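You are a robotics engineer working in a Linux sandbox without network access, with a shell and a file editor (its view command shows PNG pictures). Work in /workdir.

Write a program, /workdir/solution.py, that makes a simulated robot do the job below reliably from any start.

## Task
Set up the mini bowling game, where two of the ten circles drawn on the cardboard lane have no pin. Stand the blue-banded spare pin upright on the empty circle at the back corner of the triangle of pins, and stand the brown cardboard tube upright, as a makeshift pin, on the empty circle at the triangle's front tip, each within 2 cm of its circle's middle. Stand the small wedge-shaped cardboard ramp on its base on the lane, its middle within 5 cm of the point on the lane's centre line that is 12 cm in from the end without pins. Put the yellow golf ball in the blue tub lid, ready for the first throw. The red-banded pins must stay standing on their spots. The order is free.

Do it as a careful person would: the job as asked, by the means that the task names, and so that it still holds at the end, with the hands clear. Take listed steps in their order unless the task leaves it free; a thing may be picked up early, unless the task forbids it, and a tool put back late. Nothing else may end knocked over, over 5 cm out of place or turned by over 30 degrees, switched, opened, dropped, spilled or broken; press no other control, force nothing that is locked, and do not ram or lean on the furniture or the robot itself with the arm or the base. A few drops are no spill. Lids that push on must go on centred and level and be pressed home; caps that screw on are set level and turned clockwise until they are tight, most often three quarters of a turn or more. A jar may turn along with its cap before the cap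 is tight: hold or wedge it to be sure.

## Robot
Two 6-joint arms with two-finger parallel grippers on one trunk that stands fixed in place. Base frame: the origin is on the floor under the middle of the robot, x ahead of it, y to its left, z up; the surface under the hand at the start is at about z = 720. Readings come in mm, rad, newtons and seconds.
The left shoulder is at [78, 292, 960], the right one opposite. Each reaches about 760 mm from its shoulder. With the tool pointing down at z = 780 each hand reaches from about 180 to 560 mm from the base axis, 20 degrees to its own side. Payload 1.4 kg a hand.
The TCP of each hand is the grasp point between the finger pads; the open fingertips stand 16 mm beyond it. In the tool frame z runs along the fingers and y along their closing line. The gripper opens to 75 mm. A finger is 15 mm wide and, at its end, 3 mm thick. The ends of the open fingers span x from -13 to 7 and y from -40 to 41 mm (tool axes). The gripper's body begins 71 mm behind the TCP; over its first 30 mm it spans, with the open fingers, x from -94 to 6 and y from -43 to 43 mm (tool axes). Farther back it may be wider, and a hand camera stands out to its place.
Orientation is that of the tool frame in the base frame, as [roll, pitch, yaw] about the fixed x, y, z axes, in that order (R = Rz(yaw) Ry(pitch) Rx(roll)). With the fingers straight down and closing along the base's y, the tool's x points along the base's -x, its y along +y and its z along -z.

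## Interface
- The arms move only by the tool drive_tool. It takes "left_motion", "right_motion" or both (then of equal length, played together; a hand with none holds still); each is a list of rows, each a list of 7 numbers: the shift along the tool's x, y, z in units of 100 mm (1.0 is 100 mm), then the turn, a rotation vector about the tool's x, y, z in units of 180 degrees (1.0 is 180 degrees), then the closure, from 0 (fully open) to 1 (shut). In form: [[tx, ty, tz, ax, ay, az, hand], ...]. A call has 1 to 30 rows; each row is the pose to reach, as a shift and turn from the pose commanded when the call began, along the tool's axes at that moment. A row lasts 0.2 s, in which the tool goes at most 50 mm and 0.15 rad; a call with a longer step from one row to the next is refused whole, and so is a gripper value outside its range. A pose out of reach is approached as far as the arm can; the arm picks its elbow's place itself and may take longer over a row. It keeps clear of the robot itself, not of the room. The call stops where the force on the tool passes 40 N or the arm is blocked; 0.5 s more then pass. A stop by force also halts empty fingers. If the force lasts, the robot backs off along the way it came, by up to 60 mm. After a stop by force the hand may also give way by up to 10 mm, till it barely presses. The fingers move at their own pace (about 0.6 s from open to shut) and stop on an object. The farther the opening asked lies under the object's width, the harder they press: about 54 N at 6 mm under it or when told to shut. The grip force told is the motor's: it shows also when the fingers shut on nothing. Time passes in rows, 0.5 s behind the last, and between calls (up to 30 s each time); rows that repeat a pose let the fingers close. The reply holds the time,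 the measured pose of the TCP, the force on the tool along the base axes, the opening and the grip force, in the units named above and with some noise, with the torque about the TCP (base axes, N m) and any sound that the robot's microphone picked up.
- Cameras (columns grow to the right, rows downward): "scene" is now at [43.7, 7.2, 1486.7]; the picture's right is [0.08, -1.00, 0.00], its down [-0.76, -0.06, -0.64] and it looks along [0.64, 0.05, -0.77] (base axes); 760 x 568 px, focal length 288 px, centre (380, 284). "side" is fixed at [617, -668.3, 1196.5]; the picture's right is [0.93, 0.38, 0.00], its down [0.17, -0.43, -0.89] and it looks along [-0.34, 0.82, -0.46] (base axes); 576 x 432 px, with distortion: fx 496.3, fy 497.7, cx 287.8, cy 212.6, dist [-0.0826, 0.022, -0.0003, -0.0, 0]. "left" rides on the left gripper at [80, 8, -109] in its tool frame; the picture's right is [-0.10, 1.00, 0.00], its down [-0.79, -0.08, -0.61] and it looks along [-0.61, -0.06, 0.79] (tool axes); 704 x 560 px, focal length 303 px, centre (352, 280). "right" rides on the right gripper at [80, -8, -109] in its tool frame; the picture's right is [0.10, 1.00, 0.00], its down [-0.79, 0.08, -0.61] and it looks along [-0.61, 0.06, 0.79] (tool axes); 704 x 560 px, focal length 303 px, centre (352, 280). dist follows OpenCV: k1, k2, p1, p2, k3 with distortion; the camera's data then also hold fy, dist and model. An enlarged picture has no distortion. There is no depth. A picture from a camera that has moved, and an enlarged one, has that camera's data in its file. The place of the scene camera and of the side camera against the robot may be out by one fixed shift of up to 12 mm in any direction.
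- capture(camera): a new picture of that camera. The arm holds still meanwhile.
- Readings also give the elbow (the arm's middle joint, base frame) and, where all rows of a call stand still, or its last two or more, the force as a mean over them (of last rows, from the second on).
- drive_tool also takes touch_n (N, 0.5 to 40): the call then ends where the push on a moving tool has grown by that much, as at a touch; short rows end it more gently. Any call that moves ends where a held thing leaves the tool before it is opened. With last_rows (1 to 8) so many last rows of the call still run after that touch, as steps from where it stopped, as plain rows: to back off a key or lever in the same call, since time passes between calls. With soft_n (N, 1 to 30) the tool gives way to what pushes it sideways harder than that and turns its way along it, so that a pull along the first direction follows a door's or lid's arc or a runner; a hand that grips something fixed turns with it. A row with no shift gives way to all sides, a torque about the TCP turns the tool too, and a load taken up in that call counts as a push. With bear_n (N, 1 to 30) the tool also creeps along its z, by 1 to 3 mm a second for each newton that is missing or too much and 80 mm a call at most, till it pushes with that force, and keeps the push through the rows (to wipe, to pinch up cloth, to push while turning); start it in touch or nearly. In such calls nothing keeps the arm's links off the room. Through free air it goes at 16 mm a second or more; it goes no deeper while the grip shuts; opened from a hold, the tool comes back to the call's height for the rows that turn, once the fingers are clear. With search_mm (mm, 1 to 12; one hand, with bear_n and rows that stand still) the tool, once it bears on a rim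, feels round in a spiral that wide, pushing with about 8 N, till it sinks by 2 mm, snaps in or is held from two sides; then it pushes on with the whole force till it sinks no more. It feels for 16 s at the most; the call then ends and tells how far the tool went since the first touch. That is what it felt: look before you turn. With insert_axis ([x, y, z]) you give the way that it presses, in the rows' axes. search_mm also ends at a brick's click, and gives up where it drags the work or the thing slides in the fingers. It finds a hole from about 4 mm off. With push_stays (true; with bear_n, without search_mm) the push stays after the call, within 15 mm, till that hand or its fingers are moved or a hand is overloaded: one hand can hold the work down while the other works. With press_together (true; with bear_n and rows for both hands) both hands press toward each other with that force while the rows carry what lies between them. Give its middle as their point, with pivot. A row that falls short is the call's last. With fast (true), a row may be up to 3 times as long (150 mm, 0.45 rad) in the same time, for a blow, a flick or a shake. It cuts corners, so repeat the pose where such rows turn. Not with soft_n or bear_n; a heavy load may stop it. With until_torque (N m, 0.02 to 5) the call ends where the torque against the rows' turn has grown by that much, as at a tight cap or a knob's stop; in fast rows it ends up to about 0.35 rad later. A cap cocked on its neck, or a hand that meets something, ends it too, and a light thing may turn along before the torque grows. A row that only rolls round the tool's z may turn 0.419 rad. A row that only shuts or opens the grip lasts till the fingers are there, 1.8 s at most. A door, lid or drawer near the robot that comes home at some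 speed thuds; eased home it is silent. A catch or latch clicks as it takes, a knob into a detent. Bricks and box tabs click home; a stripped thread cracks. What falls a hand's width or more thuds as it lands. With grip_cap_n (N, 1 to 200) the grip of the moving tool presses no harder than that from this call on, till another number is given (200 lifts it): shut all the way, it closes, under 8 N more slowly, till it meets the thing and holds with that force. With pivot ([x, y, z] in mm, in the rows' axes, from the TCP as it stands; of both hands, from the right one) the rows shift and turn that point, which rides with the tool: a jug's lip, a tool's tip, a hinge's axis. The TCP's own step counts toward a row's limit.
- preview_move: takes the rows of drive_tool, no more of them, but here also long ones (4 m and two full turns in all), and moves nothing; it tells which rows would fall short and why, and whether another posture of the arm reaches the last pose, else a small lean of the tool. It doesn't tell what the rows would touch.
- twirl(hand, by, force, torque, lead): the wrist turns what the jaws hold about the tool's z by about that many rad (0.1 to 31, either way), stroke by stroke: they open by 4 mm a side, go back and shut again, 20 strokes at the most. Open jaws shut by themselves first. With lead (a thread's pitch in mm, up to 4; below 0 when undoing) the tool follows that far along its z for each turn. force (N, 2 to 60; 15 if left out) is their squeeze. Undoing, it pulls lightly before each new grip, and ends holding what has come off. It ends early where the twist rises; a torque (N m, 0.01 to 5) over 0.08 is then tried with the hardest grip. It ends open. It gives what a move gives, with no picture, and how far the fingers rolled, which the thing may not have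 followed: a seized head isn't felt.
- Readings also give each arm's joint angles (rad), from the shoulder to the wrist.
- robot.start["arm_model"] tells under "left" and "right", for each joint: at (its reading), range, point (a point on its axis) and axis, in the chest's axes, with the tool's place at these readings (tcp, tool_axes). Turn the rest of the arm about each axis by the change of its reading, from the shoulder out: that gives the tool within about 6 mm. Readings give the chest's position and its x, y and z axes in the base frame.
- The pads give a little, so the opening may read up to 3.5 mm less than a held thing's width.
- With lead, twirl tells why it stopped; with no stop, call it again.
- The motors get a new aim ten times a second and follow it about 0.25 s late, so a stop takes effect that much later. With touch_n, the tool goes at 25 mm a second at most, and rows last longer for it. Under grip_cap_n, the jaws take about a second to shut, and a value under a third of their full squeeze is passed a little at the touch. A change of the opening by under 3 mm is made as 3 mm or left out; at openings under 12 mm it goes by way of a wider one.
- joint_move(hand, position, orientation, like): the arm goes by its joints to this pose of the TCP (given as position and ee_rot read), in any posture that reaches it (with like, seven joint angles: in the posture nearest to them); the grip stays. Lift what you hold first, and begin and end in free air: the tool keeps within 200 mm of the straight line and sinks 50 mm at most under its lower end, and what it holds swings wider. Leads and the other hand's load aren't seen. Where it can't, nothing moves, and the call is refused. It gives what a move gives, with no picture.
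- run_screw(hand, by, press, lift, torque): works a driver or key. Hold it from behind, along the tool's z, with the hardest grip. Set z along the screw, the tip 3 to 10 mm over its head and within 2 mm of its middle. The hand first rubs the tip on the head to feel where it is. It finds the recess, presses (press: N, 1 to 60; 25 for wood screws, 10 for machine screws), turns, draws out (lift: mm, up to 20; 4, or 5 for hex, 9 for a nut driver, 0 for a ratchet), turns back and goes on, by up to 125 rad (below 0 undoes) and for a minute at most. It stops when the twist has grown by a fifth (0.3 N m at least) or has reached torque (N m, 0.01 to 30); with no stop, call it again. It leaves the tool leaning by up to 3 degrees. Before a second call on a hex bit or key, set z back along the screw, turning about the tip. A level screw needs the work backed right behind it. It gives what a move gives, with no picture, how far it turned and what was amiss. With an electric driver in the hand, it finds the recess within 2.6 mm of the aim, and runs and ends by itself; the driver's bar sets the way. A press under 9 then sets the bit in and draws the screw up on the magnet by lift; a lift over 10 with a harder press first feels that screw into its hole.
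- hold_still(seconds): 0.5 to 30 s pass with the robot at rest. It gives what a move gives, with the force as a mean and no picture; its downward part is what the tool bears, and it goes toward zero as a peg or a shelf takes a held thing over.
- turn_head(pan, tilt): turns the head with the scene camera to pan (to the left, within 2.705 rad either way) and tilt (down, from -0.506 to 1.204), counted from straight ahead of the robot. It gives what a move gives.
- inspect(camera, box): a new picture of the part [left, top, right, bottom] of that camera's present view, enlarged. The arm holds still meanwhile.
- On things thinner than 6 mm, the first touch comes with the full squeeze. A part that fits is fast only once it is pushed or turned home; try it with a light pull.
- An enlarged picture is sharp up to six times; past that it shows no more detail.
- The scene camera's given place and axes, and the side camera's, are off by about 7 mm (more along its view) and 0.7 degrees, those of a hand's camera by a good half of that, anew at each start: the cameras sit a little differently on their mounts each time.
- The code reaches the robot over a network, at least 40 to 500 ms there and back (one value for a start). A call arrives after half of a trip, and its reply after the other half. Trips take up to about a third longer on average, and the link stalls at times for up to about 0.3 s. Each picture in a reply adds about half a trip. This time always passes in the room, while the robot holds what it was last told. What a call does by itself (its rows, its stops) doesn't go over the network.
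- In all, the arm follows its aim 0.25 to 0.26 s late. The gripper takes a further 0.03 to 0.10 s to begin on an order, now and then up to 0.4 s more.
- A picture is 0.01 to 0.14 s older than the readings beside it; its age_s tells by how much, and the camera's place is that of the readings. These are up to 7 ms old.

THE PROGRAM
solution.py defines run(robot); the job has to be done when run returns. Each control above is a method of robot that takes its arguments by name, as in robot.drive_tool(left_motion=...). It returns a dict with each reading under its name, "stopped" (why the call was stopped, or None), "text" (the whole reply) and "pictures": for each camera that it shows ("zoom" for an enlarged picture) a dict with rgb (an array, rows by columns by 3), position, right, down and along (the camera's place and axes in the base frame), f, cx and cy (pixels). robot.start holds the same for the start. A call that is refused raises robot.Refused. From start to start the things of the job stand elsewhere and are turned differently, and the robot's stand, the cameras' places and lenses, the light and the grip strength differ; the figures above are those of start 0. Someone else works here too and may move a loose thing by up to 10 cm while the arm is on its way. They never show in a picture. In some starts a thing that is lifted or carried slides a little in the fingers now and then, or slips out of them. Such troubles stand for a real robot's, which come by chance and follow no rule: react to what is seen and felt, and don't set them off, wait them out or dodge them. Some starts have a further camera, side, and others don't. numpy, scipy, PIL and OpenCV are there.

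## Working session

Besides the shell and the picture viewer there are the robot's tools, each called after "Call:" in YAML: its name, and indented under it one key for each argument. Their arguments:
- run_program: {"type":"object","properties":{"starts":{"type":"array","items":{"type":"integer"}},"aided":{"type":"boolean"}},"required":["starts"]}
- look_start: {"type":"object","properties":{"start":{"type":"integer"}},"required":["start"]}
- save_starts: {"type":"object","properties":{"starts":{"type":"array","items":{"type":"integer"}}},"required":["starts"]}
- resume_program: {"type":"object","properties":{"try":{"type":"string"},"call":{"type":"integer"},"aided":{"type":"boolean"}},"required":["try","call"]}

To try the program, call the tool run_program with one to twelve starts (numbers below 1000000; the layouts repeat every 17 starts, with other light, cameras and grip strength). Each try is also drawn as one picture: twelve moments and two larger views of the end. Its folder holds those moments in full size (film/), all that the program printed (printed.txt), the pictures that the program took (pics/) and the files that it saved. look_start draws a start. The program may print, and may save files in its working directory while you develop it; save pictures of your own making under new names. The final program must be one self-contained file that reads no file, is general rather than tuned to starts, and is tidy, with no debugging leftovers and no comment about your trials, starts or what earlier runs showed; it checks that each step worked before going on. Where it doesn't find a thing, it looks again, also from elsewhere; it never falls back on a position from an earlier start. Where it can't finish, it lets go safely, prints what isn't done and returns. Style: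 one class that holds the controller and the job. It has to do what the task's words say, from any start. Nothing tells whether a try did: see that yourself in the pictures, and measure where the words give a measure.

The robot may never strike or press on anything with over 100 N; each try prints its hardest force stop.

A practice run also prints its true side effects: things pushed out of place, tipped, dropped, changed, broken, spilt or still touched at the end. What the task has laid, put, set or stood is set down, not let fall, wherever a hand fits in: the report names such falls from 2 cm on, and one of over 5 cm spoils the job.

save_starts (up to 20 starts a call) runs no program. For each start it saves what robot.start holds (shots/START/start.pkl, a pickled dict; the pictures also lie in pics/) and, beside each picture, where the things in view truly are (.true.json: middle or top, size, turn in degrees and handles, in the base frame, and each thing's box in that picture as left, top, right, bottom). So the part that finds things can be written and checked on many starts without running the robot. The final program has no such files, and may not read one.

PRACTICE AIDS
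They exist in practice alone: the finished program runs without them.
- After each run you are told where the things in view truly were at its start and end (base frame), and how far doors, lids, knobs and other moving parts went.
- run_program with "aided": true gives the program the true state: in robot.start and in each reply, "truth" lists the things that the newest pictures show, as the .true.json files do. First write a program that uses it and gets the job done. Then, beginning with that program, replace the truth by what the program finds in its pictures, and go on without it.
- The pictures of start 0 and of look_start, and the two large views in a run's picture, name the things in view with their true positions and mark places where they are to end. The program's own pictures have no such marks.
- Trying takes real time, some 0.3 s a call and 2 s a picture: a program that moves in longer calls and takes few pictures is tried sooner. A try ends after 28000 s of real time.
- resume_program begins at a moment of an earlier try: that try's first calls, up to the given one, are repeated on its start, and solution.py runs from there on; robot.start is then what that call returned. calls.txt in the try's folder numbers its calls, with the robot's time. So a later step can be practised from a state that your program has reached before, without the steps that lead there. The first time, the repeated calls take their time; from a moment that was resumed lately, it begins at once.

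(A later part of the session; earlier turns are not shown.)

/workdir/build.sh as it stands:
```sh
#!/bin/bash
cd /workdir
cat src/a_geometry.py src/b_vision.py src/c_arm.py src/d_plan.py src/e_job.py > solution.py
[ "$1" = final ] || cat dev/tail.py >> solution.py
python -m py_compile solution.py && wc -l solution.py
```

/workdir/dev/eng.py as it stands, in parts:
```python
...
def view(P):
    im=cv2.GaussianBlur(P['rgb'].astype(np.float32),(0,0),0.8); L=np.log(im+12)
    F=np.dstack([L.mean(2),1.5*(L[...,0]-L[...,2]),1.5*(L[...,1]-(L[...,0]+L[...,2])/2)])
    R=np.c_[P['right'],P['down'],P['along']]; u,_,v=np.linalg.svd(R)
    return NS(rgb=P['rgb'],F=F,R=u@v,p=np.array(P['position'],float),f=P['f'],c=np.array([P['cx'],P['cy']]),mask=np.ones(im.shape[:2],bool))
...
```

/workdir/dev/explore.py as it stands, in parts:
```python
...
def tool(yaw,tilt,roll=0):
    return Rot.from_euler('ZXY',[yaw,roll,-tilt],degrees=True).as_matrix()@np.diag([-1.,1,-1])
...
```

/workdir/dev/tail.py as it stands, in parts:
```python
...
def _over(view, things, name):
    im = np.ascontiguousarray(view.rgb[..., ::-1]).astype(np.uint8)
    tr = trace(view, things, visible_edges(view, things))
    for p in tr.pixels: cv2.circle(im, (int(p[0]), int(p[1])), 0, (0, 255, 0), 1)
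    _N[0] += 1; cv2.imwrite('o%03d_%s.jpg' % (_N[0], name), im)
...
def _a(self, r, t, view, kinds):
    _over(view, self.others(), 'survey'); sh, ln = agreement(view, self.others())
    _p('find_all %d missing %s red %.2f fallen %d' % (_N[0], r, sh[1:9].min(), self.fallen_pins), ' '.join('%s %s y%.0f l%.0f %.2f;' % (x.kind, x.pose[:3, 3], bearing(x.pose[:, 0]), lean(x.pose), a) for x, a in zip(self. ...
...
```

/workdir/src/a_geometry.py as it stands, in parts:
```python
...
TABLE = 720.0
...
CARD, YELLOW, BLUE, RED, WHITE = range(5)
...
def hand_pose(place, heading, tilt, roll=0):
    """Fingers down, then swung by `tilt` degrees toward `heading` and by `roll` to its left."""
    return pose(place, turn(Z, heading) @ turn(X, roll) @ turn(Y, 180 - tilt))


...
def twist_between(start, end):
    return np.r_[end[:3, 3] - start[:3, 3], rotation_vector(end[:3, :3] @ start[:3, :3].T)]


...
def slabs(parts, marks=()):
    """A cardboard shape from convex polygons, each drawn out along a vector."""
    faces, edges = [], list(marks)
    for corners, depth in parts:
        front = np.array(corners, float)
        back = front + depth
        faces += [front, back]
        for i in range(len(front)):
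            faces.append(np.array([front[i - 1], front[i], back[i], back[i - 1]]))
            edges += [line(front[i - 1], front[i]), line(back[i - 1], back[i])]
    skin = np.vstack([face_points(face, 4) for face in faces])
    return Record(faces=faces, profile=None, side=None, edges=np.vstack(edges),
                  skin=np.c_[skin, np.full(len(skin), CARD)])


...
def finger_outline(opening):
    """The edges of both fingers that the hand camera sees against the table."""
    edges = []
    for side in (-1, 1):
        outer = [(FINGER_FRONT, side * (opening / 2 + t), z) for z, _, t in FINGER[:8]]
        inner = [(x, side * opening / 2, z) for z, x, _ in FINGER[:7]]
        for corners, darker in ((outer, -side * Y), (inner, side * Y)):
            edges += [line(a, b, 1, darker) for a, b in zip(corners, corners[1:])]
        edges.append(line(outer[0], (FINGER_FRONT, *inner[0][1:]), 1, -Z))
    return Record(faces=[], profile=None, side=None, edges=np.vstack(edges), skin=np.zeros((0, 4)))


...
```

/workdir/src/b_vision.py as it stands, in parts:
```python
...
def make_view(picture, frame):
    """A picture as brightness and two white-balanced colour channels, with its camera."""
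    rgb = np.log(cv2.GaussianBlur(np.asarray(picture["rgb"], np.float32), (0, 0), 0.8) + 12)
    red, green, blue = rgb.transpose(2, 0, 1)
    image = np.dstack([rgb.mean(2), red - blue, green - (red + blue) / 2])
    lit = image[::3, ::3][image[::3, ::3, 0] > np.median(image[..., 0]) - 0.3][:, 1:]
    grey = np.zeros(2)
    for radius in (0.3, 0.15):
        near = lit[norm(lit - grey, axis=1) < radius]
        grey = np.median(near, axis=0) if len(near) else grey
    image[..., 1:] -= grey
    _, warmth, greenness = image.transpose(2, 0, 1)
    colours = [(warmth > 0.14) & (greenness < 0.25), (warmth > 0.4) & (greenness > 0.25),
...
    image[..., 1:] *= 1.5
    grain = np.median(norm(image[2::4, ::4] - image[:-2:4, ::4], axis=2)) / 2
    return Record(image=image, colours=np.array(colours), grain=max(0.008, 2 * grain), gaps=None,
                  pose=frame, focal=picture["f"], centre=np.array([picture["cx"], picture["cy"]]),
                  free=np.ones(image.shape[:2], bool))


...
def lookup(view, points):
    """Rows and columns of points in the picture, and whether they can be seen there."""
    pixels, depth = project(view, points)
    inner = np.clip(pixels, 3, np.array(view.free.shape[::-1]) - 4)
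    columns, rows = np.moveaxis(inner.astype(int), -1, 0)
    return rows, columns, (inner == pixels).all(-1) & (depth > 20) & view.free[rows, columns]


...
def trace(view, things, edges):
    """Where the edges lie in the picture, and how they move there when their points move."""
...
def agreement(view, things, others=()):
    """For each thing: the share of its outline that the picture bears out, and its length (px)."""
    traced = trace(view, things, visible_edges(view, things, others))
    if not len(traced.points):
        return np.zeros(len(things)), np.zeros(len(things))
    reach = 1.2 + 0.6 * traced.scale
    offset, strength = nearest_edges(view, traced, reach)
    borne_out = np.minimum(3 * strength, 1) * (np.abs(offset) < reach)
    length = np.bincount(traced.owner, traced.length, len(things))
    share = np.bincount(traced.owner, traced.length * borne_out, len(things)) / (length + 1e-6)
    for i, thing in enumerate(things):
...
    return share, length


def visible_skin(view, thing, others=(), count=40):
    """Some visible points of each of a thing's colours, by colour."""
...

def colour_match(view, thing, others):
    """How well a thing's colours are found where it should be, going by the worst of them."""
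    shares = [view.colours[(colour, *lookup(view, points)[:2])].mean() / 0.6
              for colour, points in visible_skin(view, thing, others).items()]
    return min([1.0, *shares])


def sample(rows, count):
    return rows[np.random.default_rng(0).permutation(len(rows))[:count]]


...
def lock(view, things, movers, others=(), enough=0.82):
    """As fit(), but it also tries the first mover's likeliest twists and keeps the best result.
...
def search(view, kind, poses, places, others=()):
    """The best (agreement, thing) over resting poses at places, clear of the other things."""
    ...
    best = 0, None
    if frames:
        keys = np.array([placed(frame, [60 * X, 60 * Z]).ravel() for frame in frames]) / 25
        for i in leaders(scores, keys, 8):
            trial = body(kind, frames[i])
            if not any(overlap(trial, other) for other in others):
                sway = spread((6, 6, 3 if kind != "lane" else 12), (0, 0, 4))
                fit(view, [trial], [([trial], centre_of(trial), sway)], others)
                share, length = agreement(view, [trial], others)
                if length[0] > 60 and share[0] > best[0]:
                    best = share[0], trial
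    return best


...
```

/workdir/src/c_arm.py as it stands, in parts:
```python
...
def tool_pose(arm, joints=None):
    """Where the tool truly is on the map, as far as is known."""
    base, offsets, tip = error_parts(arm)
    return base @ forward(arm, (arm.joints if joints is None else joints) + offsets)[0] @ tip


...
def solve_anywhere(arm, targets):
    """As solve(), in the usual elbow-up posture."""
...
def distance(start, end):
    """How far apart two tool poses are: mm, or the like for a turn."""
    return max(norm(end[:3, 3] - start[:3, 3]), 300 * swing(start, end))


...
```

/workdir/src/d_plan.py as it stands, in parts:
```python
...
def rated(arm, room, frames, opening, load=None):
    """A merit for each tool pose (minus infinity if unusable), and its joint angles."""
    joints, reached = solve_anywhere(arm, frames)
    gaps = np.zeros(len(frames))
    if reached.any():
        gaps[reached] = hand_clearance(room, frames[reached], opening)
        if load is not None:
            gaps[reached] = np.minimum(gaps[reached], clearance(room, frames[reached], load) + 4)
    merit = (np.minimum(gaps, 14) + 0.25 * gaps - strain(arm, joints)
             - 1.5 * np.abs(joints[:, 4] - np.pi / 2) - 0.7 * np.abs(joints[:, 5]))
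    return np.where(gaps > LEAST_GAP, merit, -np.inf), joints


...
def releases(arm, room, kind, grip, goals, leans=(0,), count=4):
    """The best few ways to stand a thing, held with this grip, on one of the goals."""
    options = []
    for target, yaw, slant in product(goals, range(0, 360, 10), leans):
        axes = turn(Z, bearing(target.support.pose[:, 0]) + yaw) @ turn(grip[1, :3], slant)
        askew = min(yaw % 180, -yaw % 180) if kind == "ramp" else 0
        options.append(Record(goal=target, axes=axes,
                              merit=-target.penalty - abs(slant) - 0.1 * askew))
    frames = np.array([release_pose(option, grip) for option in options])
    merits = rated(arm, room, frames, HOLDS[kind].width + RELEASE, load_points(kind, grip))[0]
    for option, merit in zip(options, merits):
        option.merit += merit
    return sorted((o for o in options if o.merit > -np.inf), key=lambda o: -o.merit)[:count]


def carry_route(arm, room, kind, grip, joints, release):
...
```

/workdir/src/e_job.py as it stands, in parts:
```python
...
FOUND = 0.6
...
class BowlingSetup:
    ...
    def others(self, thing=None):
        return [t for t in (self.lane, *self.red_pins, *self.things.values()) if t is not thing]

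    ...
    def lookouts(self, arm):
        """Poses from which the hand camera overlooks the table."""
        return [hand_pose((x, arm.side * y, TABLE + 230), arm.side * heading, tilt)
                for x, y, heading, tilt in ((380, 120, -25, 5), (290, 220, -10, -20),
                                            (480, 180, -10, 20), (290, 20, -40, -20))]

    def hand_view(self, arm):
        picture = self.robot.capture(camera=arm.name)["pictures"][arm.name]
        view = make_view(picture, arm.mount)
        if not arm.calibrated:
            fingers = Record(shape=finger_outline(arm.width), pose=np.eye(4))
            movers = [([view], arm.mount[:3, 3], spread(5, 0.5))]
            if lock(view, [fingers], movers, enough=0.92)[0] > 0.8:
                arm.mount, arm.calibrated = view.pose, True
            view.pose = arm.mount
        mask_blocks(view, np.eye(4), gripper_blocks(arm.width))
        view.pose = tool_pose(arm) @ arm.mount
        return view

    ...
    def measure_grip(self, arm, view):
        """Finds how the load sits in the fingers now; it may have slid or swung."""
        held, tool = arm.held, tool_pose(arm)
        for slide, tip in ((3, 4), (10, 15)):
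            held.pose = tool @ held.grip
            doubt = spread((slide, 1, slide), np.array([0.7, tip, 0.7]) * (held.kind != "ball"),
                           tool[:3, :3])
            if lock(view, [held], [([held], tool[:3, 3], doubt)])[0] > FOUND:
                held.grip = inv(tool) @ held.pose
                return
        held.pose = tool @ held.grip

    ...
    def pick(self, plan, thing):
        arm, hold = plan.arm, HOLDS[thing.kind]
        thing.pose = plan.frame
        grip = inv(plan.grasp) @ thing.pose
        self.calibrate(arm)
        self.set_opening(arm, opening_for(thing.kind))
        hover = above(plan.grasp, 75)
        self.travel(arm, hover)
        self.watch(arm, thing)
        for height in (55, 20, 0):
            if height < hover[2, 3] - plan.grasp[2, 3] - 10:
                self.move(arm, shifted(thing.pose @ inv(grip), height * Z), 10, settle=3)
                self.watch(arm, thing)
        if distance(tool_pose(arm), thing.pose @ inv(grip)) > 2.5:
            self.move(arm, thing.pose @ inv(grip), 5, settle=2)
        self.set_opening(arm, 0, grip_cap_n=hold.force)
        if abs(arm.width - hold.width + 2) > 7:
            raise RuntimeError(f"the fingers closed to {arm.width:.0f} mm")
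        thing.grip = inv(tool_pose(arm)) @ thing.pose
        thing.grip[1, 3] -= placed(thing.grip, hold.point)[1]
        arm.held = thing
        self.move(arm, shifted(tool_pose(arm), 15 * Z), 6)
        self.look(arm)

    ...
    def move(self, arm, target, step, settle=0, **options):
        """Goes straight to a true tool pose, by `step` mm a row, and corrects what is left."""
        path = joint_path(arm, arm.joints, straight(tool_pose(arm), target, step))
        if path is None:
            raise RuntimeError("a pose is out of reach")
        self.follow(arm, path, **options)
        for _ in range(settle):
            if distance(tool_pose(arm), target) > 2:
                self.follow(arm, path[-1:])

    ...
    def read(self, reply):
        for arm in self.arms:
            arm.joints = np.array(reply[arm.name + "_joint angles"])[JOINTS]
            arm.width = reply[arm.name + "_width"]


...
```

View /workdir/dev/t.png

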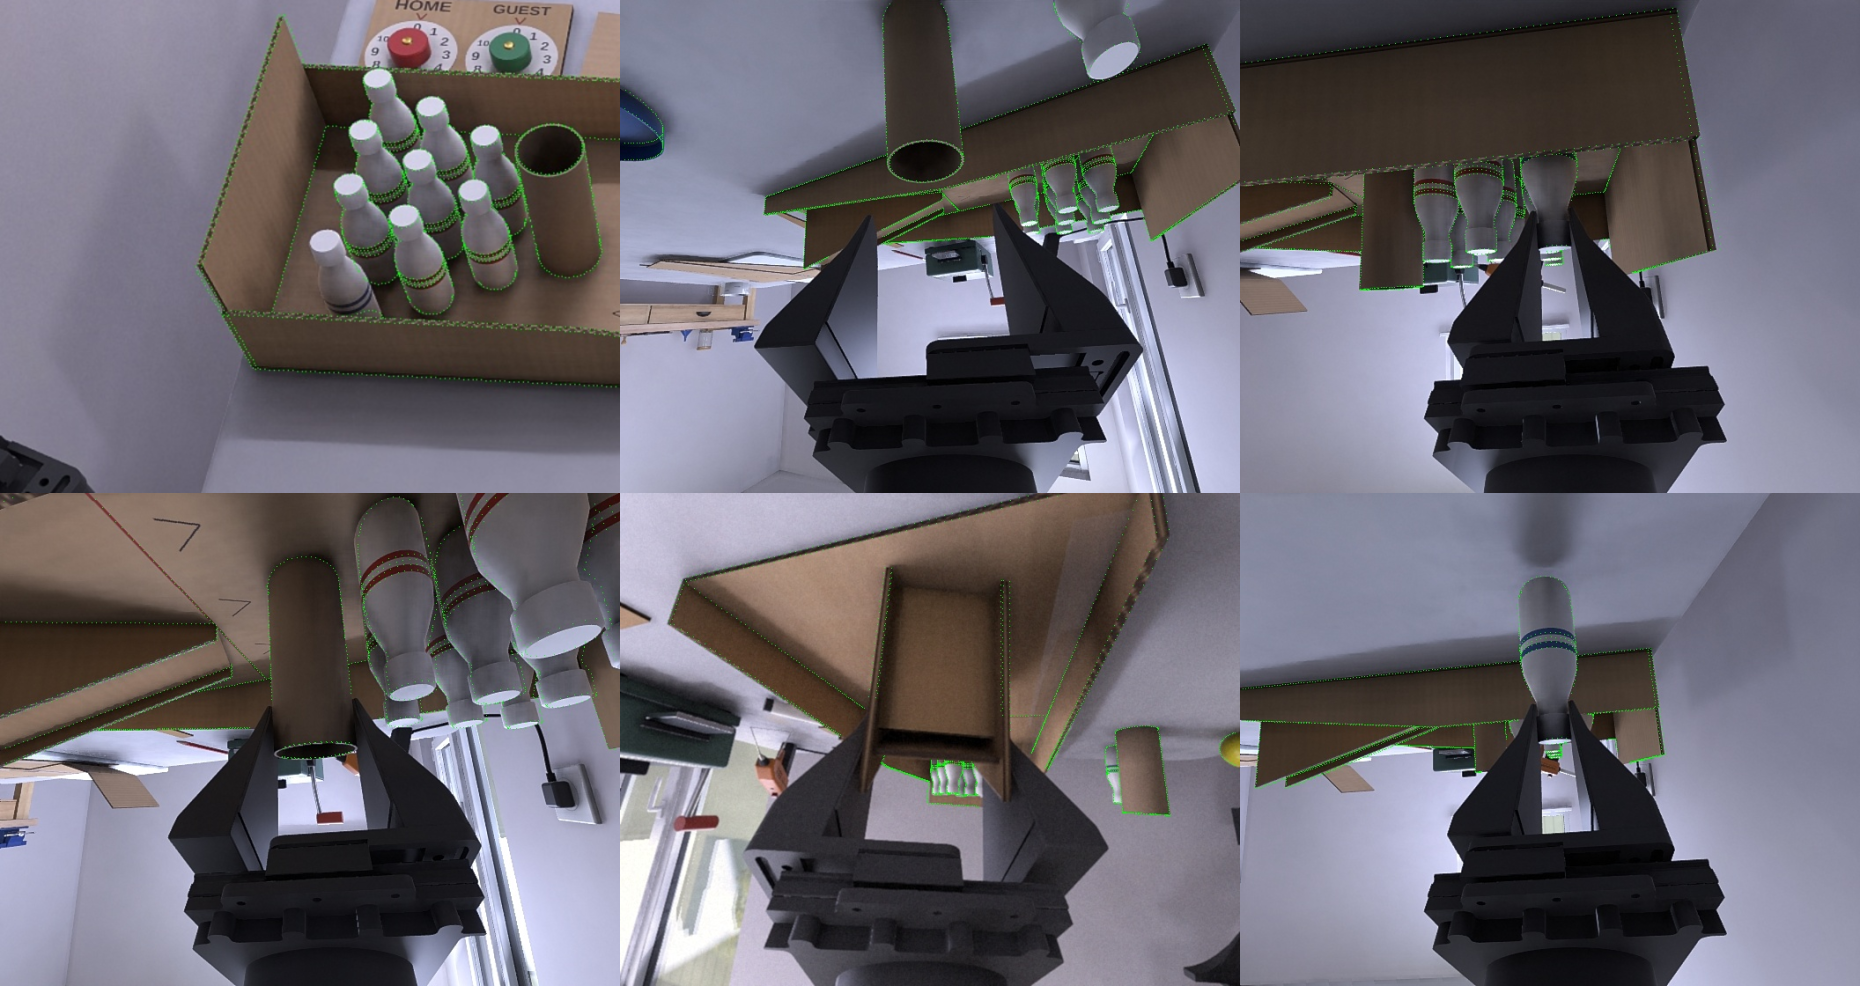

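```bash
cd /workdir; grep "find_all" runs/006_start0/trace.txt | awk '{print $NF}' | tr '\n' ' '; echo; sed -n '/look 22 /,/look 29 /p' runs/006_start0/trace.txt | cut -c1-120 | grep -v ROUTE | sed 's/share.*//' 
```

```text
13s 0s 0s 1s 7s 7s 6s 3s 
look 22 left ok 
opening left 0 -> 42.7
  follow left 3 [400.2 184.2 825.7] miss [ 3.  -1.2  1.4] [-0.1 -0.3 -0. ] F [-0.5 -0.3 -2.1] w 42.7 t 210.3
look 23 left ok 
  follow left 5 [399.5 184.2 893.1] miss [-1.2  0.3  0.4] [-0.1  0.1 -0. ] F [ 0.5  0.4 -2.4] w 42.7 t 215.0
  follow left 16 [611.  162.9 893.1] miss [0.4 0.8 0.6] [-0.2 -0.1  0.3] F [-6.4  1.2 -1.3] w 42.7 t 219.1
look 24 left ok 
  follow left 3 [611.  162.7 876.1] miss [ 0.3  0.5 -0.4] [ 0.4 -0.  -0. ] F [ 1.7 -1.2  1.8] w 42.7 t 222.1
  follow left 1 [610.2 161.6 873.9] miss [-0.5 -0.6 -2.7] [-0.   0.1 -0.1] F [ 2.9 -1.4 -0.5] w 42.7 t 223.3
  follow left 1 [610.1 161.6 877.7] miss [-0.6 -0.6  1.2] [ 0.1  0.4 -0.1] F [-1.2 -0.5 -2. ] w 42.7 t 224.4
look 25 left ok 
  follow left 5 [610.2 161.3 847.2] miss [-0.5 -0.9  0.6] [-0.1 -0.2 -0.2] F [-0.6  0.   0.8] w 42.7 t 228.1
look 26 left ok 
  follow left 4 [611.2 163.  824.5] miss [0.4 0.8 0.9] [-0.3 -0.4  0. ] F [-0.5 -0.6  1.4] w 42.7 t 231.6
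  follow left 1 [611.4 161.9 823.2] miss [ 0.6 -0.3 -0.3] [0.1 0.4 0.2] F [-5.8  1.9 -0.1] w 42.7 t 232.8
  follow left 1 [610.5 162.3 820. ] miss [-0.3  0.1 -3.5] [ 0.  -0.   0.1] F [11.1 -2.9 -1.5] w 42.7 t 234.1
  follow left 1 [609.7 162.5 822.2] miss [-1.1  0.3 -1.4] [0.2 0.5 0.1] F [-1.2  0.6 -2.7] w 42.7 t 235.3
look 27 left ok 
  follow left 3 [610.8 183.4 816.2] miss [ 0.1  1.2 -1.5] [0.3 0.1 0.2] F [ 4.7 -2.2 -1.9] w 42.7 t 238.6
look 28 left ok 
  follow left 1 [611.1 182.3 811.5] miss [0.4 0.1 1.4] [-0.2 -0.6 -0.2] F [ 4.3 -1.7  1.7] w 42.7 t 241.8
  follow left 1 [611.4 182.9 813.7] miss [0.7 0.7 3.5] [-0.2 -0.2  0.2] F [-9.4  1.5 -0.2] w 42.7 t 242.9
  follow left 1 [610.7 181.6 811.4] miss [ 0.  -0.5  1.3] [ 0.  -0.4 -0.3] F [ 1.3 -1.1  0.9] w 42.7 t 244.1
  follow left 1 [610.2 180.2 811.8] miss [-0.5 -2.   1.6] [-0.1  0.3 -0. ] F [-6.3  1.8  1.6] w 42.7 t 245.3
look 29 left ok 
```

```bash
cd /workdir; python - <<'E'
s=open('src/b_vision.py').read()
s=s.replace('''    colours = [(warmth > 0.14) & (greenness < 0.25), (warmth > 0.4) & (greenness > 0.25),
               warmth < -0.07, warmth > 0.1, np.abs(warmth - 0.08) < 0.25]''','''    cool_stripe = cv2.morphologyEx(warmth.copy(), cv2.MORPH_BLACKHAT, np.ones((11, 11))) > 0.09
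    colours = [(warmth > 0.14) & (greenness < 0.25), (warmth > 0.4) & (greenness > 0.25),
               (warmth < -0.08) | cool_stripe & (warmth < 0.12), warmth > 0.1,
               np.abs(warmth - 0.08) < 0.25]''')
s=s.replace('''        share[i] *= colour_match(view, thing, [t for t in (*things, *others) if t is not thing])''','''        rest = [t for t in (*things, *others) if t is not thing]
        share[i] *= colour_matches(view, thing, rest).get(thing.shape.colour, 1)''')
old=s[s.index('def colour_match'):s.index('def sample')]
s=s.replace(old,'''def colour_matches(view, thing, others):
    """How well (0 to 1) each of a thing's visible colours is found where it should be."""
    return {colour: min(view.colours[(colour, *lookup(view, points)[:2])].mean() / 0.6, 1)
            for colour, points in visible_skin(view, thing, others).items()}


''')
s=s.replace('''                share, length = agreement(view, [trial], others)
                if length[0] > 60 and share[0] > best[0]:
                    best = share[0], trial''','''                (share,), (length,) = agreement(view, [trial], others)
                share *= min(1.5 * min(colour_matches(view, trial, others).values(), default=0), 1)
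                if length > 60 and share > best[0]:
                    best = share, trial''')
open('src/b_vision.py','w').write(s)

s=open('src/a_geometry.py').read()
s=s.replace("return Record(faces=faces, profile=None, side=None, edges=np.vstack(edges),\n","return Record(faces=faces, profile=None, side=None, edges=np.vstack(edges), colour=CARD,\n")
s=s.replace("                  edges=np.vstack(edges),\n                  skin=np.vstack([np.c_","                  edges=np.vstack(edges), colour=colour,\n                  skin=np.vstack([np.c_")
s=s.replace("edges=np.vstack(edges), skin=np.zeros((0, 4)))","edges=np.vstack(edges), colour=None,\n                  skin=np.zeros((0, 4)))")
open('src/a_geometry.py','w').write(s)

s=open('src/d_plan.py').read()
s=s.replace("             - 1.5 * np.abs(joints[:, 4] - np.pi / 2) - 0.7 * np.abs(joints[:, 5]))","             - 1.5 * np.abs(joints[:, 4] - np.pi / 2) - 0.7 * np.abs(joints[:, 5])\n             - 4 * (1 + frames[:, 2, 2]))")
open('src/d_plan.py','w').write(s)

s=open('src/e_job.py').read()
old=s[s.index('        return [hand_pose((x, arm.side * y, TABLE + 230)'):s.index('    def hand_view')]
s=s.replace(old,'''        frames = np.array([
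            hand_pose((x, arm.side * y, TABLE + z), arm.side * heading, tilt)
            for x, y, z, heading, tilt in ((380, 120, 230, -25, 5), (290, 230, 170, 0, -10),
                                           (480, 180, 200, -10, 10), (290, 30, 170, -20, -10))])
        return frames[solve_anywhere(arm, frames)[1]]

''')
s=s.replace("            if lock(view, [held], [([held], tool[:3, 3], doubt)])[0] > FOUND:","            if lock(view, [held], [([held], tool[:3, 3], doubt)], self.others(held), 0.75)[0] > FOUND:")
s=s.replace('''            if distance(tool_pose(arm), target) > 2:
''','''            miss = twist_between(tool_pose(arm), target)
            if norm(miss[:3]) > 2.5 or norm(miss[3:]) > np.radians(0.9):
''').replace("settle=3","settle=2")
s=s.replace('''        if distance(tool_pose(arm), thing.pose @ inv(grip)) > 2.5:
            self.move(arm, thing.pose @ inv(grip), 5, settle=2)''','''        if distance(tool_pose(arm), thing.pose @ inv(grip)) > 3.5:
            self.move(arm, thing.pose @ inv(grip), 5, settle=1)''')
open('src/e_job.py','w').write(s)
s=open('dev/tail.py').read()
s=s.replace("    _over(view, self.others(), 'survey');","    _pk.dump((dict(view.picture, rgb=view.rgb.astype(np.uint8)), view.pose, view.free, [(x.kind, x.pose) for x in self.others()]), open('v%03d.pkl' % (_N[0] + 1), 'wb')) if r else 0\n    _over(view, self.others(), 'survey');")
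open('dev/tail.py','w').write(s)
E
cat > dev/rep.py <<'E'
import sys,re,glob
for d in sorted(glob.glob('/workdir/runs/%s_start*'%sys.argv[1]),key=lambda d:int(d.split('start')[1])):
    L=open(d+'/trace.txt').read().split('\n')
    looks=[l for l in L if l.startswith('look')]
    sh=[float(re.search(r'share (\S+)',l)[1]) for l in looks]
    print('==',d.split('/')[-1],'looks',len(looks),'min share %.2f'%min(sh or [0]),L[-2][:16])
    for l in L:
        if l.startswith('PLAN') and '-p' in sys.argv: print('   ',l[:130])
        if l.startswith(('!! attempt','!! pick','!! place','!! choose','!! survey','STOP','SOUND','LANE','preview')) or 'FAIL' in l or (l.startswith('find_all') and ('missing []' not in l or 'fallen 0' not in l)): print('   ',l[:150 if 'FAIL' in l else 90])
E
./build.sh; cd dev; python t3.py 3 8 | cut -c1-200
```

```text
1535 solution.py
Traceback (most recent call last):
  File "/workdir/dev/t3.py", line 22, in <module>
    tw,_=fit(V,[b,*reds],[([V],c,spread((1,1,14),(1,1,.1))),([b,*reds],c,spread((12,12,0),(0,0,2)))])
    ^^^^
ValueError: too many values to unpack (expected 2)
```

Call:
run_program:
  starts: [2,5,13,15]

```text
start 2: the program ran to its end; ended at 532 s after 291 calls; force stops 0; side effects: none; picture: runs/007_start2/film.png
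truly, at the start (base frame, mm): blue-banded spare pin middle [345.0, 248.0, 762.0], turned -106.0 degrees; cardboard tube middle [354.0, 154.0, 770.0], turned 109.0 degrees; front pin spot top [563.0, 180.0, 723.0], turned 90.0 degrees; small trial ramp middle [395.0, -109.0, 770.0], turned -98.0 degrees; head of the lane top [563.0, -13.0, 723.0], turned 90.0 degrees; golf ball middle [377.0, 67.0, 741.0], turned 140.0 degrees; blue tub lid top [225.0, -84.0, 724.0], turned 88.0 degrees; tub lid middle [225.0, -84.0, 729.0], turned 88.0 degrees; golf ball middle [270.0, -250.0, 741.0], turned 90.0 degrees; bowling pin middle [518.0, 258.0, 766.0], turned -70.0 degrees; tapered cardboard offcut middle [541.0, -165.0, 722.0], turned 170.0 degrees; bowling pin middle [540.0, 219.0, 766.0], turned 170.0 degrees; bowling pin middle [541.0, 297.0, 766.0], turned 50.0 degrees; bowling pin middle [563.0, 258.0, 766.0], turned -110.0 degrees; bowling pin middle [586.0, 219.0, 766.0], turned 130.0 degrees; bowling pin middle [586.0, 297.0, 766.0], turned 10.0 degrees
truly, at the end (base frame, mm): blue-banded spare pin middle [496.0, 302.0, 766.0], turned -116.0 degrees; left corner spot top [496.0, 297.0, 723.0], turned 90.0 degrees; cardboard tube middle [354.0, 156.0, 770.0], turned 109.0 degrees; front pin spot top [563.0, 180.0, 723.0], turned 90.0 degrees; small trial ramp middle [565.0, -4.0, 774.0], turned -70.0 degrees; head of the lane top [563.0, -13.0, 723.0], turned 90.0 degrees; golf ball middle [225.0, -85.0, 745.0], turned 80.0 degrees; blue tub lid top [225.0, -84.0, 724.0], turned 88.0 degrees; golf ball middle [270.0, -250.0, 741.0], turned 90.0 degrees; tub lid middle [225.0, -84.0, 729.0], turned 88.0 degrees; bowling pin middle [518.0, 258.0, 766.0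], turned -70.0 degrees; bowling pin middle [541.0, 297.0, 766.0], turned 50.0 degrees
truly, parts that move: brace tab turns from 0 (shut) to 90 (open) degrees: 24 at the start, 24 to 24 on the way, 24 at the end
While standing the tube on the front circle: no clear way to carry it is found
While setting it aside: no clear way to carry it is found
While standing the tube on the front circle: no clear way to move it is found
While standing the tube on the front circle: no clear way to move it is found
While putting the yellow ball in the lid: a thing that is needed is not seen
While standing the tube on the front circle: no clear way to move it is found
While standing the tube on the front circle: no clear way to move it is found
Not done: standing the tube on the front circle.

start 5: the program ran to its end; ended at 408 s after 196 calls; force stops 0; side effects: none; picture: runs/007_start5/film.png
truly, at the start (base frame, mm): blue-banded spare pin middle [361.0, 267.0, 762.0], turned 65.0 degrees; left corner spot top [495.0, 297.0, 723.0], turned 90.0 degrees; cardboard tube middle [343.0, 185.0, 770.0], turned -25.0 degrees; front pin spot top [563.0, 180.0, 723.0], turned 90.0 degrees; small trial ramp middle [399.0, 15.0, 770.0], turned 82.0 degrees; head of the lane top [563.0, -13.0, 723.0], turned 90.0 degrees; golf ball middle [213.0, 89.0, 741.0], turned -173.0 degrees; blue tub lid top [243.0, -144.0, 724.0], turned -87.0 degrees; bowling pin middle [518.0, 258.0, 766.0], turned -70.0 degrees; bowling pin middle [540.0, 297.0, 766.0], turned 50.0 degrees; bowling pin middle [563.0, 258.0, 766.0], turned -110.0 degrees; bowling pin middle [540.0, 219.0, 766.0], turned 170.0 degrees; bowling pin middle [585.0, 297.0, 766.0], turned 10.0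 degrees; bowling pin middle [585.0, 219.0, 766.0], turned 130.0 degrees; bowling pin middle [608.0, 258.0, 766.0], turned -150.0 degrees; tub lid middle [243.0, -144.0, 729.0], turned -87.0 degrees
truly, at the end (base frame, mm): blue-banded spare pin middle [498.0, 301.0, 766.0], turned 53.0 degrees; left corner spot top [495.0, 297.0, 723.0], turned 90.0 degrees; cardboard tube middle [563.0, 171.0, 773.0], turned -11.0 degrees; front pin spot top [563.0, 180.0, 723.0], turned 90.0 degrees; small trial ramp middle [564.0, -3.0, 774.0], turned 80.0 degrees; head of the lane top [563.0, -13.0, 723.0], turned 90.0 degrees; golf ball middle [245.0, -140.0, 745.0], turned -154.0 degrees; blue tub lid top [243.0, -144.0, 724.0], turned -87.0 degrees; golf ball middle [270.0, -250.0, 741.0], turned 90.0 degrees; tub lid middle [243.0, -144.0, 729.0], turned -87.0 degrees; bowling pin middle [518.0, 258.0, 766.0], turned -70.0 degrees; bowling pin middle [540.0, 297.0, 766.0], turned 50.0 degrees; bowling pin middle [541.0, 219.0, 766.0], turned 170.0 degrees; bowling pin middle [563.0, 258.0, 766.0], turned -110.0 degrees
The bowling game is set up.

start 13: the program ran to its end; ended at 316 s after 192 calls; force stops 0; side effects: none; picture: runs/007_start13/film.png
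truly, at the start (base frame, mm): blue-banded spare pin middle [429.0, 324.0, 762.0], turned 146.0 degrees; cardboard tube middle [448.0, 246.0, 770.0], turned 48.0 degrees; front pin spot top [663.0, 230.0, 723.0], turned 90.0 degrees; small trial ramp middle [506.0, -103.0, 770.0], turned -94.0 degrees; head of the lane top [663.0, 37.0, 723.0], turned 90.0 degrees; golf ball middle [316.0, 192.0, 741.0], turned 87.0 degrees; blue tub lid top [344.0, -26.0, 724.0], turned 103.0 degrees; tub lid middle [344.0, -26.0, 729.0], turned 103.0 degrees; golf ball middle [370.0, -200.0, 741.0], turned 90.0 degrees; bowling pin middle [618.0, 308.0, 766.0], turned -70.0 degrees; bowling pin middle [640.0, 269.0, 766.0], turned 170.0 degrees; tapered cardboard offcut middle [641.0, -114.0, 722.0], turned 170.0 degrees; bowling pin middle [640.0, 347.0, 766.0], turned 50.0 degrees; bowling pin middle [663.0, 308.0, 766.0], turned -110.0 degrees; bowling lane middle [663.0, 170.0, 772.0], turned 90.0 degrees
truly, at the end (base frame, mm): blue-banded spare pin middle [596.0, 351.0, 766.0], turned 146.0 degrees; cardboard tube middle [660.0, 221.0, 773.0], turned 48.0 degrees; front pin spot top [663.0, 230.0, 723.0], turned 90.0 degrees; small trial ramp middle [662.0, 50.0, 774.0], turned -59.0 degrees; head of the lane top [663.0, 37.0, 723.0], turned 90.0 degrees; golf ball middle [344.0, -28.0, 745.0], turned 87.0 degrees; blue tub lid top [344.0, -26.0, 724.0], turned 103.0 degrees; golf ball middle [370.0, -200.0, 741.0], turned 90.0 degrees; tub lid middle [344.0, -26.0, 729.0], turned 103.0 degrees
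The bowling game is set up.

start 15: the program ran to its end; ended at 340 s after 198 calls; force stops 0; side effects: none; picture: runs/007_start15/film.png
truly, at the start (base frame, mm): blue-banded spare pin middle [335.0, 274.0, 762.0], turned 107.0 degrees; cardboard tube middle [316.0, 151.0, 770.0], turned 134.0 degrees; front pin spot top [563.0, 180.0, 723.0], turned 90.0 degrees; small trial ramp middle [404.0, -173.0, 770.0], turned 91.0 degrees; head of the lane top [563.0, -13.0, 723.0], turned 90.0 degrees; golf ball middle [231.0, 134.0, 741.0], turned 167.0 degrees; blue tub lid top [247.0, -132.0, 724.0], turned -114.0 degrees; tub lid middle [247.0, -132.0, 729.0], turned -114.0 degrees; bowling pin middle [518.0, 258.0, 766.0], turned -70.0 degrees; bowling pin middle [540.0, 297.0, 766.0], turned 50.0 degrees; bowling pin middle [540.0, 219.0, 766.0], turned 170.0 degrees; golf ball middle [270.0, -250.0, 741.0], turned 90.0 degrees; bowling pin middle [563.0, 258.0, 766.0], turned -110.0 degrees; bowling pin middle [585.0, 297.0, 766.0], turned 10.0 degrees; bowling pin middle [585.0, 219.0, 766.0], turned 130.0 degrees; bowling lane middle [563.0, 120.0, 772.0], turned 90.0 degrees
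truly, at the end (base frame, mm): blue-banded spare pin middle [496.0, 300.0, 766.0], turned 109.0 degrees; left corner spot top [496.0, 297.0, 723.0], turned 90.0 degrees; cardboard tube middle [562.0, 172.0, 773.0], turned 172.0 degrees; front pin spot top [563.0, 180.0, 723.0], turned 90.0 degrees; small trial ramp middle [563.0, -6.0, 774.0], turned 90.0 degrees; head of the lane top [563.0, -13.0, 723.0], turned 90.0 degrees; golf ball middle [242.0, -118.0, 745.0], turned -166.0 degrees; blue tub lid top [246.0, -131.0, 724.0], turned -113.0 degrees; golf ball middle [270.0, -250.0, 741.0], turned 90.0 degrees; tub lid middle [246.0, -131.0, 729.0], turned -113.0 degrees; bowling pin middle [518.0, 258.0, 766.0], turned -70.0 degrees; bowling pin middle [541.0, 297.0, 766.0], turned 50.0 degrees; bowling pin middle [541.0, 219.0, 766.0], turned 170.0 degrees; bowling pin middle [563.0, 258.0, 766.0], turned -110.0 degrees
The bowling game is set up.
```

```bash
cd /workdir; python dev/rep.py 007 -p; grep -v "^  follow" runs/007_start2/trace.txt | sed -n '/PLAN tube/,/PLAN pin/p' | cut -c1-330 | head -20
```

```text
== 007_start2 looks 45 min share 0.75 real time 1145.3
    PLAN ramp left [426.4 -30.  786.8] h-98 t25 -> [-125.    0.    3.] h-69 t25 merit 32.8 z 855.0 27s
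    PLAN tube left [368.5 159.6 810.1] h-30 t25 -> [52.  0.  3.] h-79 t25 merit 35.7 z 885.0 12s
    !! choose_route RuntimeError('no clear way to carry it is found')
    !! choose_route RuntimeError('no clear way to carry it is found')
    !! choose_plan RuntimeError('no clear way to move it is found')
    !! choose_plan RuntimeError('no clear way to move it is found')
    PLAN pin left [358.  251.3 801.3] h-10 t15 -> [181.   69.5   3. ] h-29 t16 merit 37.9 z 884.0 12s
    preview refused
    preview refused
    preview refused
    preview refused
    preview refused
    preview refused
    preview refused
    PLAN ball left [394.   71.2 743.7] h-10 t0 -> [0. 0. 3.] h-70 t0 merit 34.9 z 780.0 14s
    find_all 44 missing ['ball'] red 0.82 fallen 0 lane [581.6 125.6 720. ] y91 l0 0.89; ramp 
    find_all 45 missing ['ball'] red 0.80 fallen 0 lane [581.6 125.6 720. ] y91 l0 0.90; ramp 
    find_all 46 missing ['ball'] red 0.76 fallen 0 lane [581.6 125.6 720. ] y91 l0 0.90; ramp 
    find_all 48 missing ['ball'] red 0.81 fallen 0 lane [581.6 125.6 720. ] y91 l0 0.90; ramp 
    find_all 50 missing ['ball'] red 0.00 fallen 0 lane [581.6 125.6 720. ] y91 l0 0.99; ramp 
    find_all 52 missing ['ball'] red 0.82 fallen 0 lane [581.6 125.6 720. ] y91 l0 0.92; ramp 
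    find_all 54 missing ['ball'] red 0.00 fallen 0 lane [581.6 125.6 720. ] y91 l0 0.98; ramp 
    find_all 56 missing ['ball'] red 0.00 fallen 0 lane [581.6 125.6 720. ] y91 l0 0.90; ramp 
    find_all 58 missing ['ball'] red 0.00 fallen 0 lane [581.6 125.6 720. ] y91 l0 0.91; ramp 
    find_all 60 missing ['ball'] red 0.73 fallen 0 lane [581.6 125.6 720. ] y91 l0 0.93; ramp 
    find_all 62 missing ['ball'] red 0.00 fallen 0 lane [581.6 125.6 720. ] y91 l0 0.92; ramp 
    !! choose_plan RuntimeError('a thing that is needed is not seen')
    !! choose_plan RuntimeError('no clear way to move it is found')
    find_all 64 missing ['ball'] red 0.80 fallen 0 lane [581.6 125.6 720. ] y91 l0 0.89; ramp 
    find_all 65 missing ['ball'] red 0.80 fallen 0 lane [581.6 125.6 720. ] y91 l0 0.89; ramp 
    !! choose_plan RuntimeError('no clear way to move it is found')
    find_all 67 missing ['ball'] red 0.80 fallen 0 lane [581.6 125.6 720. ] y91 l0 0.90; ramp 
    find_all 68 missing ['ball'] red 0.79 fallen 0 lane [581.6 125.6 720. ] y91 l0 0.89; ramp 
== 007_start5 looks 44 min share 0.77 real time 647.13
    PLAN ramp right [377.9 -53.8 789.1] h83 t25 -> [-125.    0.    3.] h81 t25 merit 35.9 z 863.0 32s
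    PLAN tube left [326.7 192.6 810.7] h-30 t15 -> [52.  0.  3.] h-69 t15 merit 36.5 z 894.0 13s
    PLAN pin left [343.  272.7 801.3] h-10 t15 -> [181.   69.5   3. ] h-29 t16 merit 37.7 z 884.0 13s
    PLAN ball right [200.7  93.4 744.5] h-10 t-35 -> [0. 0. 3.] h30 t-35 merit 29.2 z 773.0 11s
== 007_start13 looks 43 min share 0.81 real time 534.35
    PLAN ramp left [514.7 -30.  786.7] h-94 t38 -> [-125.    0.    3.] h-60 t38 merit 28.5 z 855.0 27s
    PLAN tube left [446.8 244.3 808.9] h-10 t32 -> [52.  0.  3.] h-10 t32 merit 32.2 z 893.0 10s
    PLAN pin left [426.7 318.7 801.2] h20 t15 -> [181.   69.5   3. ] h20 t16 merit 37.6 z 884.0 7s
    PLAN ball left [316.7 191.1 743.1] h-40 t0 -> [0. 0. 3.] h-40 t0 merit 37.8 z 780.0 16s
== 007_start15 looks 43 min share 0.80 real time 574.57
    PLAN ramp right [ 395.1 -248.9  789.3] h-90 t-22 -> [-125.    0.    3.] h-90 t-22 merit 36.0 z 858.0 32s
    PLAN tube left [303.9 148.5 811. ] h-50 t15 -> [52.  0.  3.] h-70 t15 merit 36.3 z 894.0 9s
    PLAN pin left [322.4 270.1 800.4] h-30 t15 -> [181.   69.5   3. ] h-30 t15 merit 37.7 z 884.0 11s
    PLAN ball left [221.3 129.1 744. ] h0 t-35 -> [0. 0. 3.] h30 t-35 merit 30.5 z 781.0 22s
    look 43 left FAIL share 1.00 at [220.2 130.1 760.1] corr [0. 0. 0.] [0. 0. 0.] ball:0.98/188 | held [217.8 129.8 733.8] lean 0.2 dgrip [ 1.6 -0.1 -0.5
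PLAN tube left [368.5 159.6 810.1] h-30 t25 -> [52.  0.  3.] h-79 t25 merit 35.7 z 885.0 12s
opening left 64.6 -> 66.1
look 15 left ok share 0.87 at [371.2 164.  874.4] corr [-0.8  0.9  0.7] [-0.2 -0.  -0. ] lane:0.96/1961 ramp:0.90/832 tube:1.00/855 lid:0.71/323 ball:1.00/179 pin:0.90/200 white ball:0.04/155 | dtarget [-0.  -0.3  0.1] 2.6s
look 16 left ok share 0.86 at [368.9 158.2 866.1] corr [-0.1  0.4 -0.5] [0.1 0.2 0.1] lane:0.96/1765 ramp:0.88/806 tube:1.00/886 lid:0.63/330 ball:1.00/192 pin:0.90/244 white ball:0.03/148 | dtarget [-0.   0.1  0.1] 2.3s
look 17 left ok share 0.85 at [368.  158.3 830. ] corr [ 0.6 -1.8  0.6] [-0.  -0.2 -0.3] lane:0.96/1249 ramp:0.76/510 tube:1.00/908 lid:0.66/255 ball:1.00/186 pin:0.89/440 white ball:0.17/179 | dtarget [-0.   0.1 -0.1] 2.9s
look 18 left ok share 0.85 at [368.5 158.6 809.6] corr [-0.4  0.2 -0.1] [ 0.   0.2 -0. ] lane:0.95/816 ramp:0.79/416 tube:1.00/870 lid:0.61/201 ball:1.00/158 pin:0.90/604 white ball:0.31/201 | dtarget [ 0.3 -0.1 -0.1] 2.5s
opening left 0 -> 42.0
look 19 left ok share 0.83 at [371.6 158.5 824.6] corr [ 0.4 -0.5 -0. ] [-0.  -0.2  0. ] lane:0.97/1190 ramp:0.93/179 tube:1.00/626 lid:0.59/213 ball:1.00/197 pin:0.90/420 white ball:0.15/178 | held [375.  156.7 735.5] lean 0.3 dgrip [-0.5 -0.1  0.9] [-0.2  0.4  0.1] 2.7s
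!! choose_route RuntimeError('no clear way to carry it is found')
!! choose_route RuntimeError('no clear way to carry it is found')
opening left 55.6 -> 55.0
opening left 75 -> 75.0
find_all 20 missing [] red 0.81 fallen 0 lane [581.6 125.6 720. ] y91 l0 0.90; ramp [584.3   1.2 724.5] y-70 l0 0.93; tube [372.3 159.3 719.8] y0 l0 0.99; lid [238.9 -80.4 719.4] y0 l0 0.66; ball [396.8  70.7 719.9] y0 l0 1.00; pin [360.4 250.4 721. ] y-0 l1 0.87; white ball [413.1 175.1 719.9] y-0 l0 0.96; 2s
!! choose_plan RuntimeError('no clear way to move it is found')
find_all 21 missing [] red 0.81 fallen 0 lane [581.6 125.6 720. ] y91 l0 0.90; ramp [583.9   1.1 725.1] y-70 l0 0.93; tube [372.3 159.3 719.9] y0 l0 1.00; lid [238.9 -80.4 719.3] y0 l0 0.66; ball [396.8  70.7 719.7] y0 l0 1.00; pin [360.3 250.3 721.1] y-0 l1 0.88; white ball [413.3 175.1 719.9] y-0 l0 0.96; 2s
!! choose_plan RuntimeError('no clear way to move it is found')
find_all 22 missing [] red 0.81 fallen 0 lane [581.6 125.6 720. ] y91 l0 0.90; ramp [583.7   1.1 725.4] y-70 l0 0.94; tube [372.2 159.3 720. ] y0 l0 0.99; lid [245.2 -81.8 719.6] y0 l0 0.68; ball [396.9  70.7 719.6] y0 l0 1.00; pin [360.2 250.2 721.2] y-0 l1 0.90; white ball [413.1 175.  719.9] y-0 l0 0.92; 3s
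PLAN pin left [358.  251.3 801.3] h-10 t15 -> [181.   69.5   3. ] h-29 t16 merit 37.9 z 884.0 12s
```

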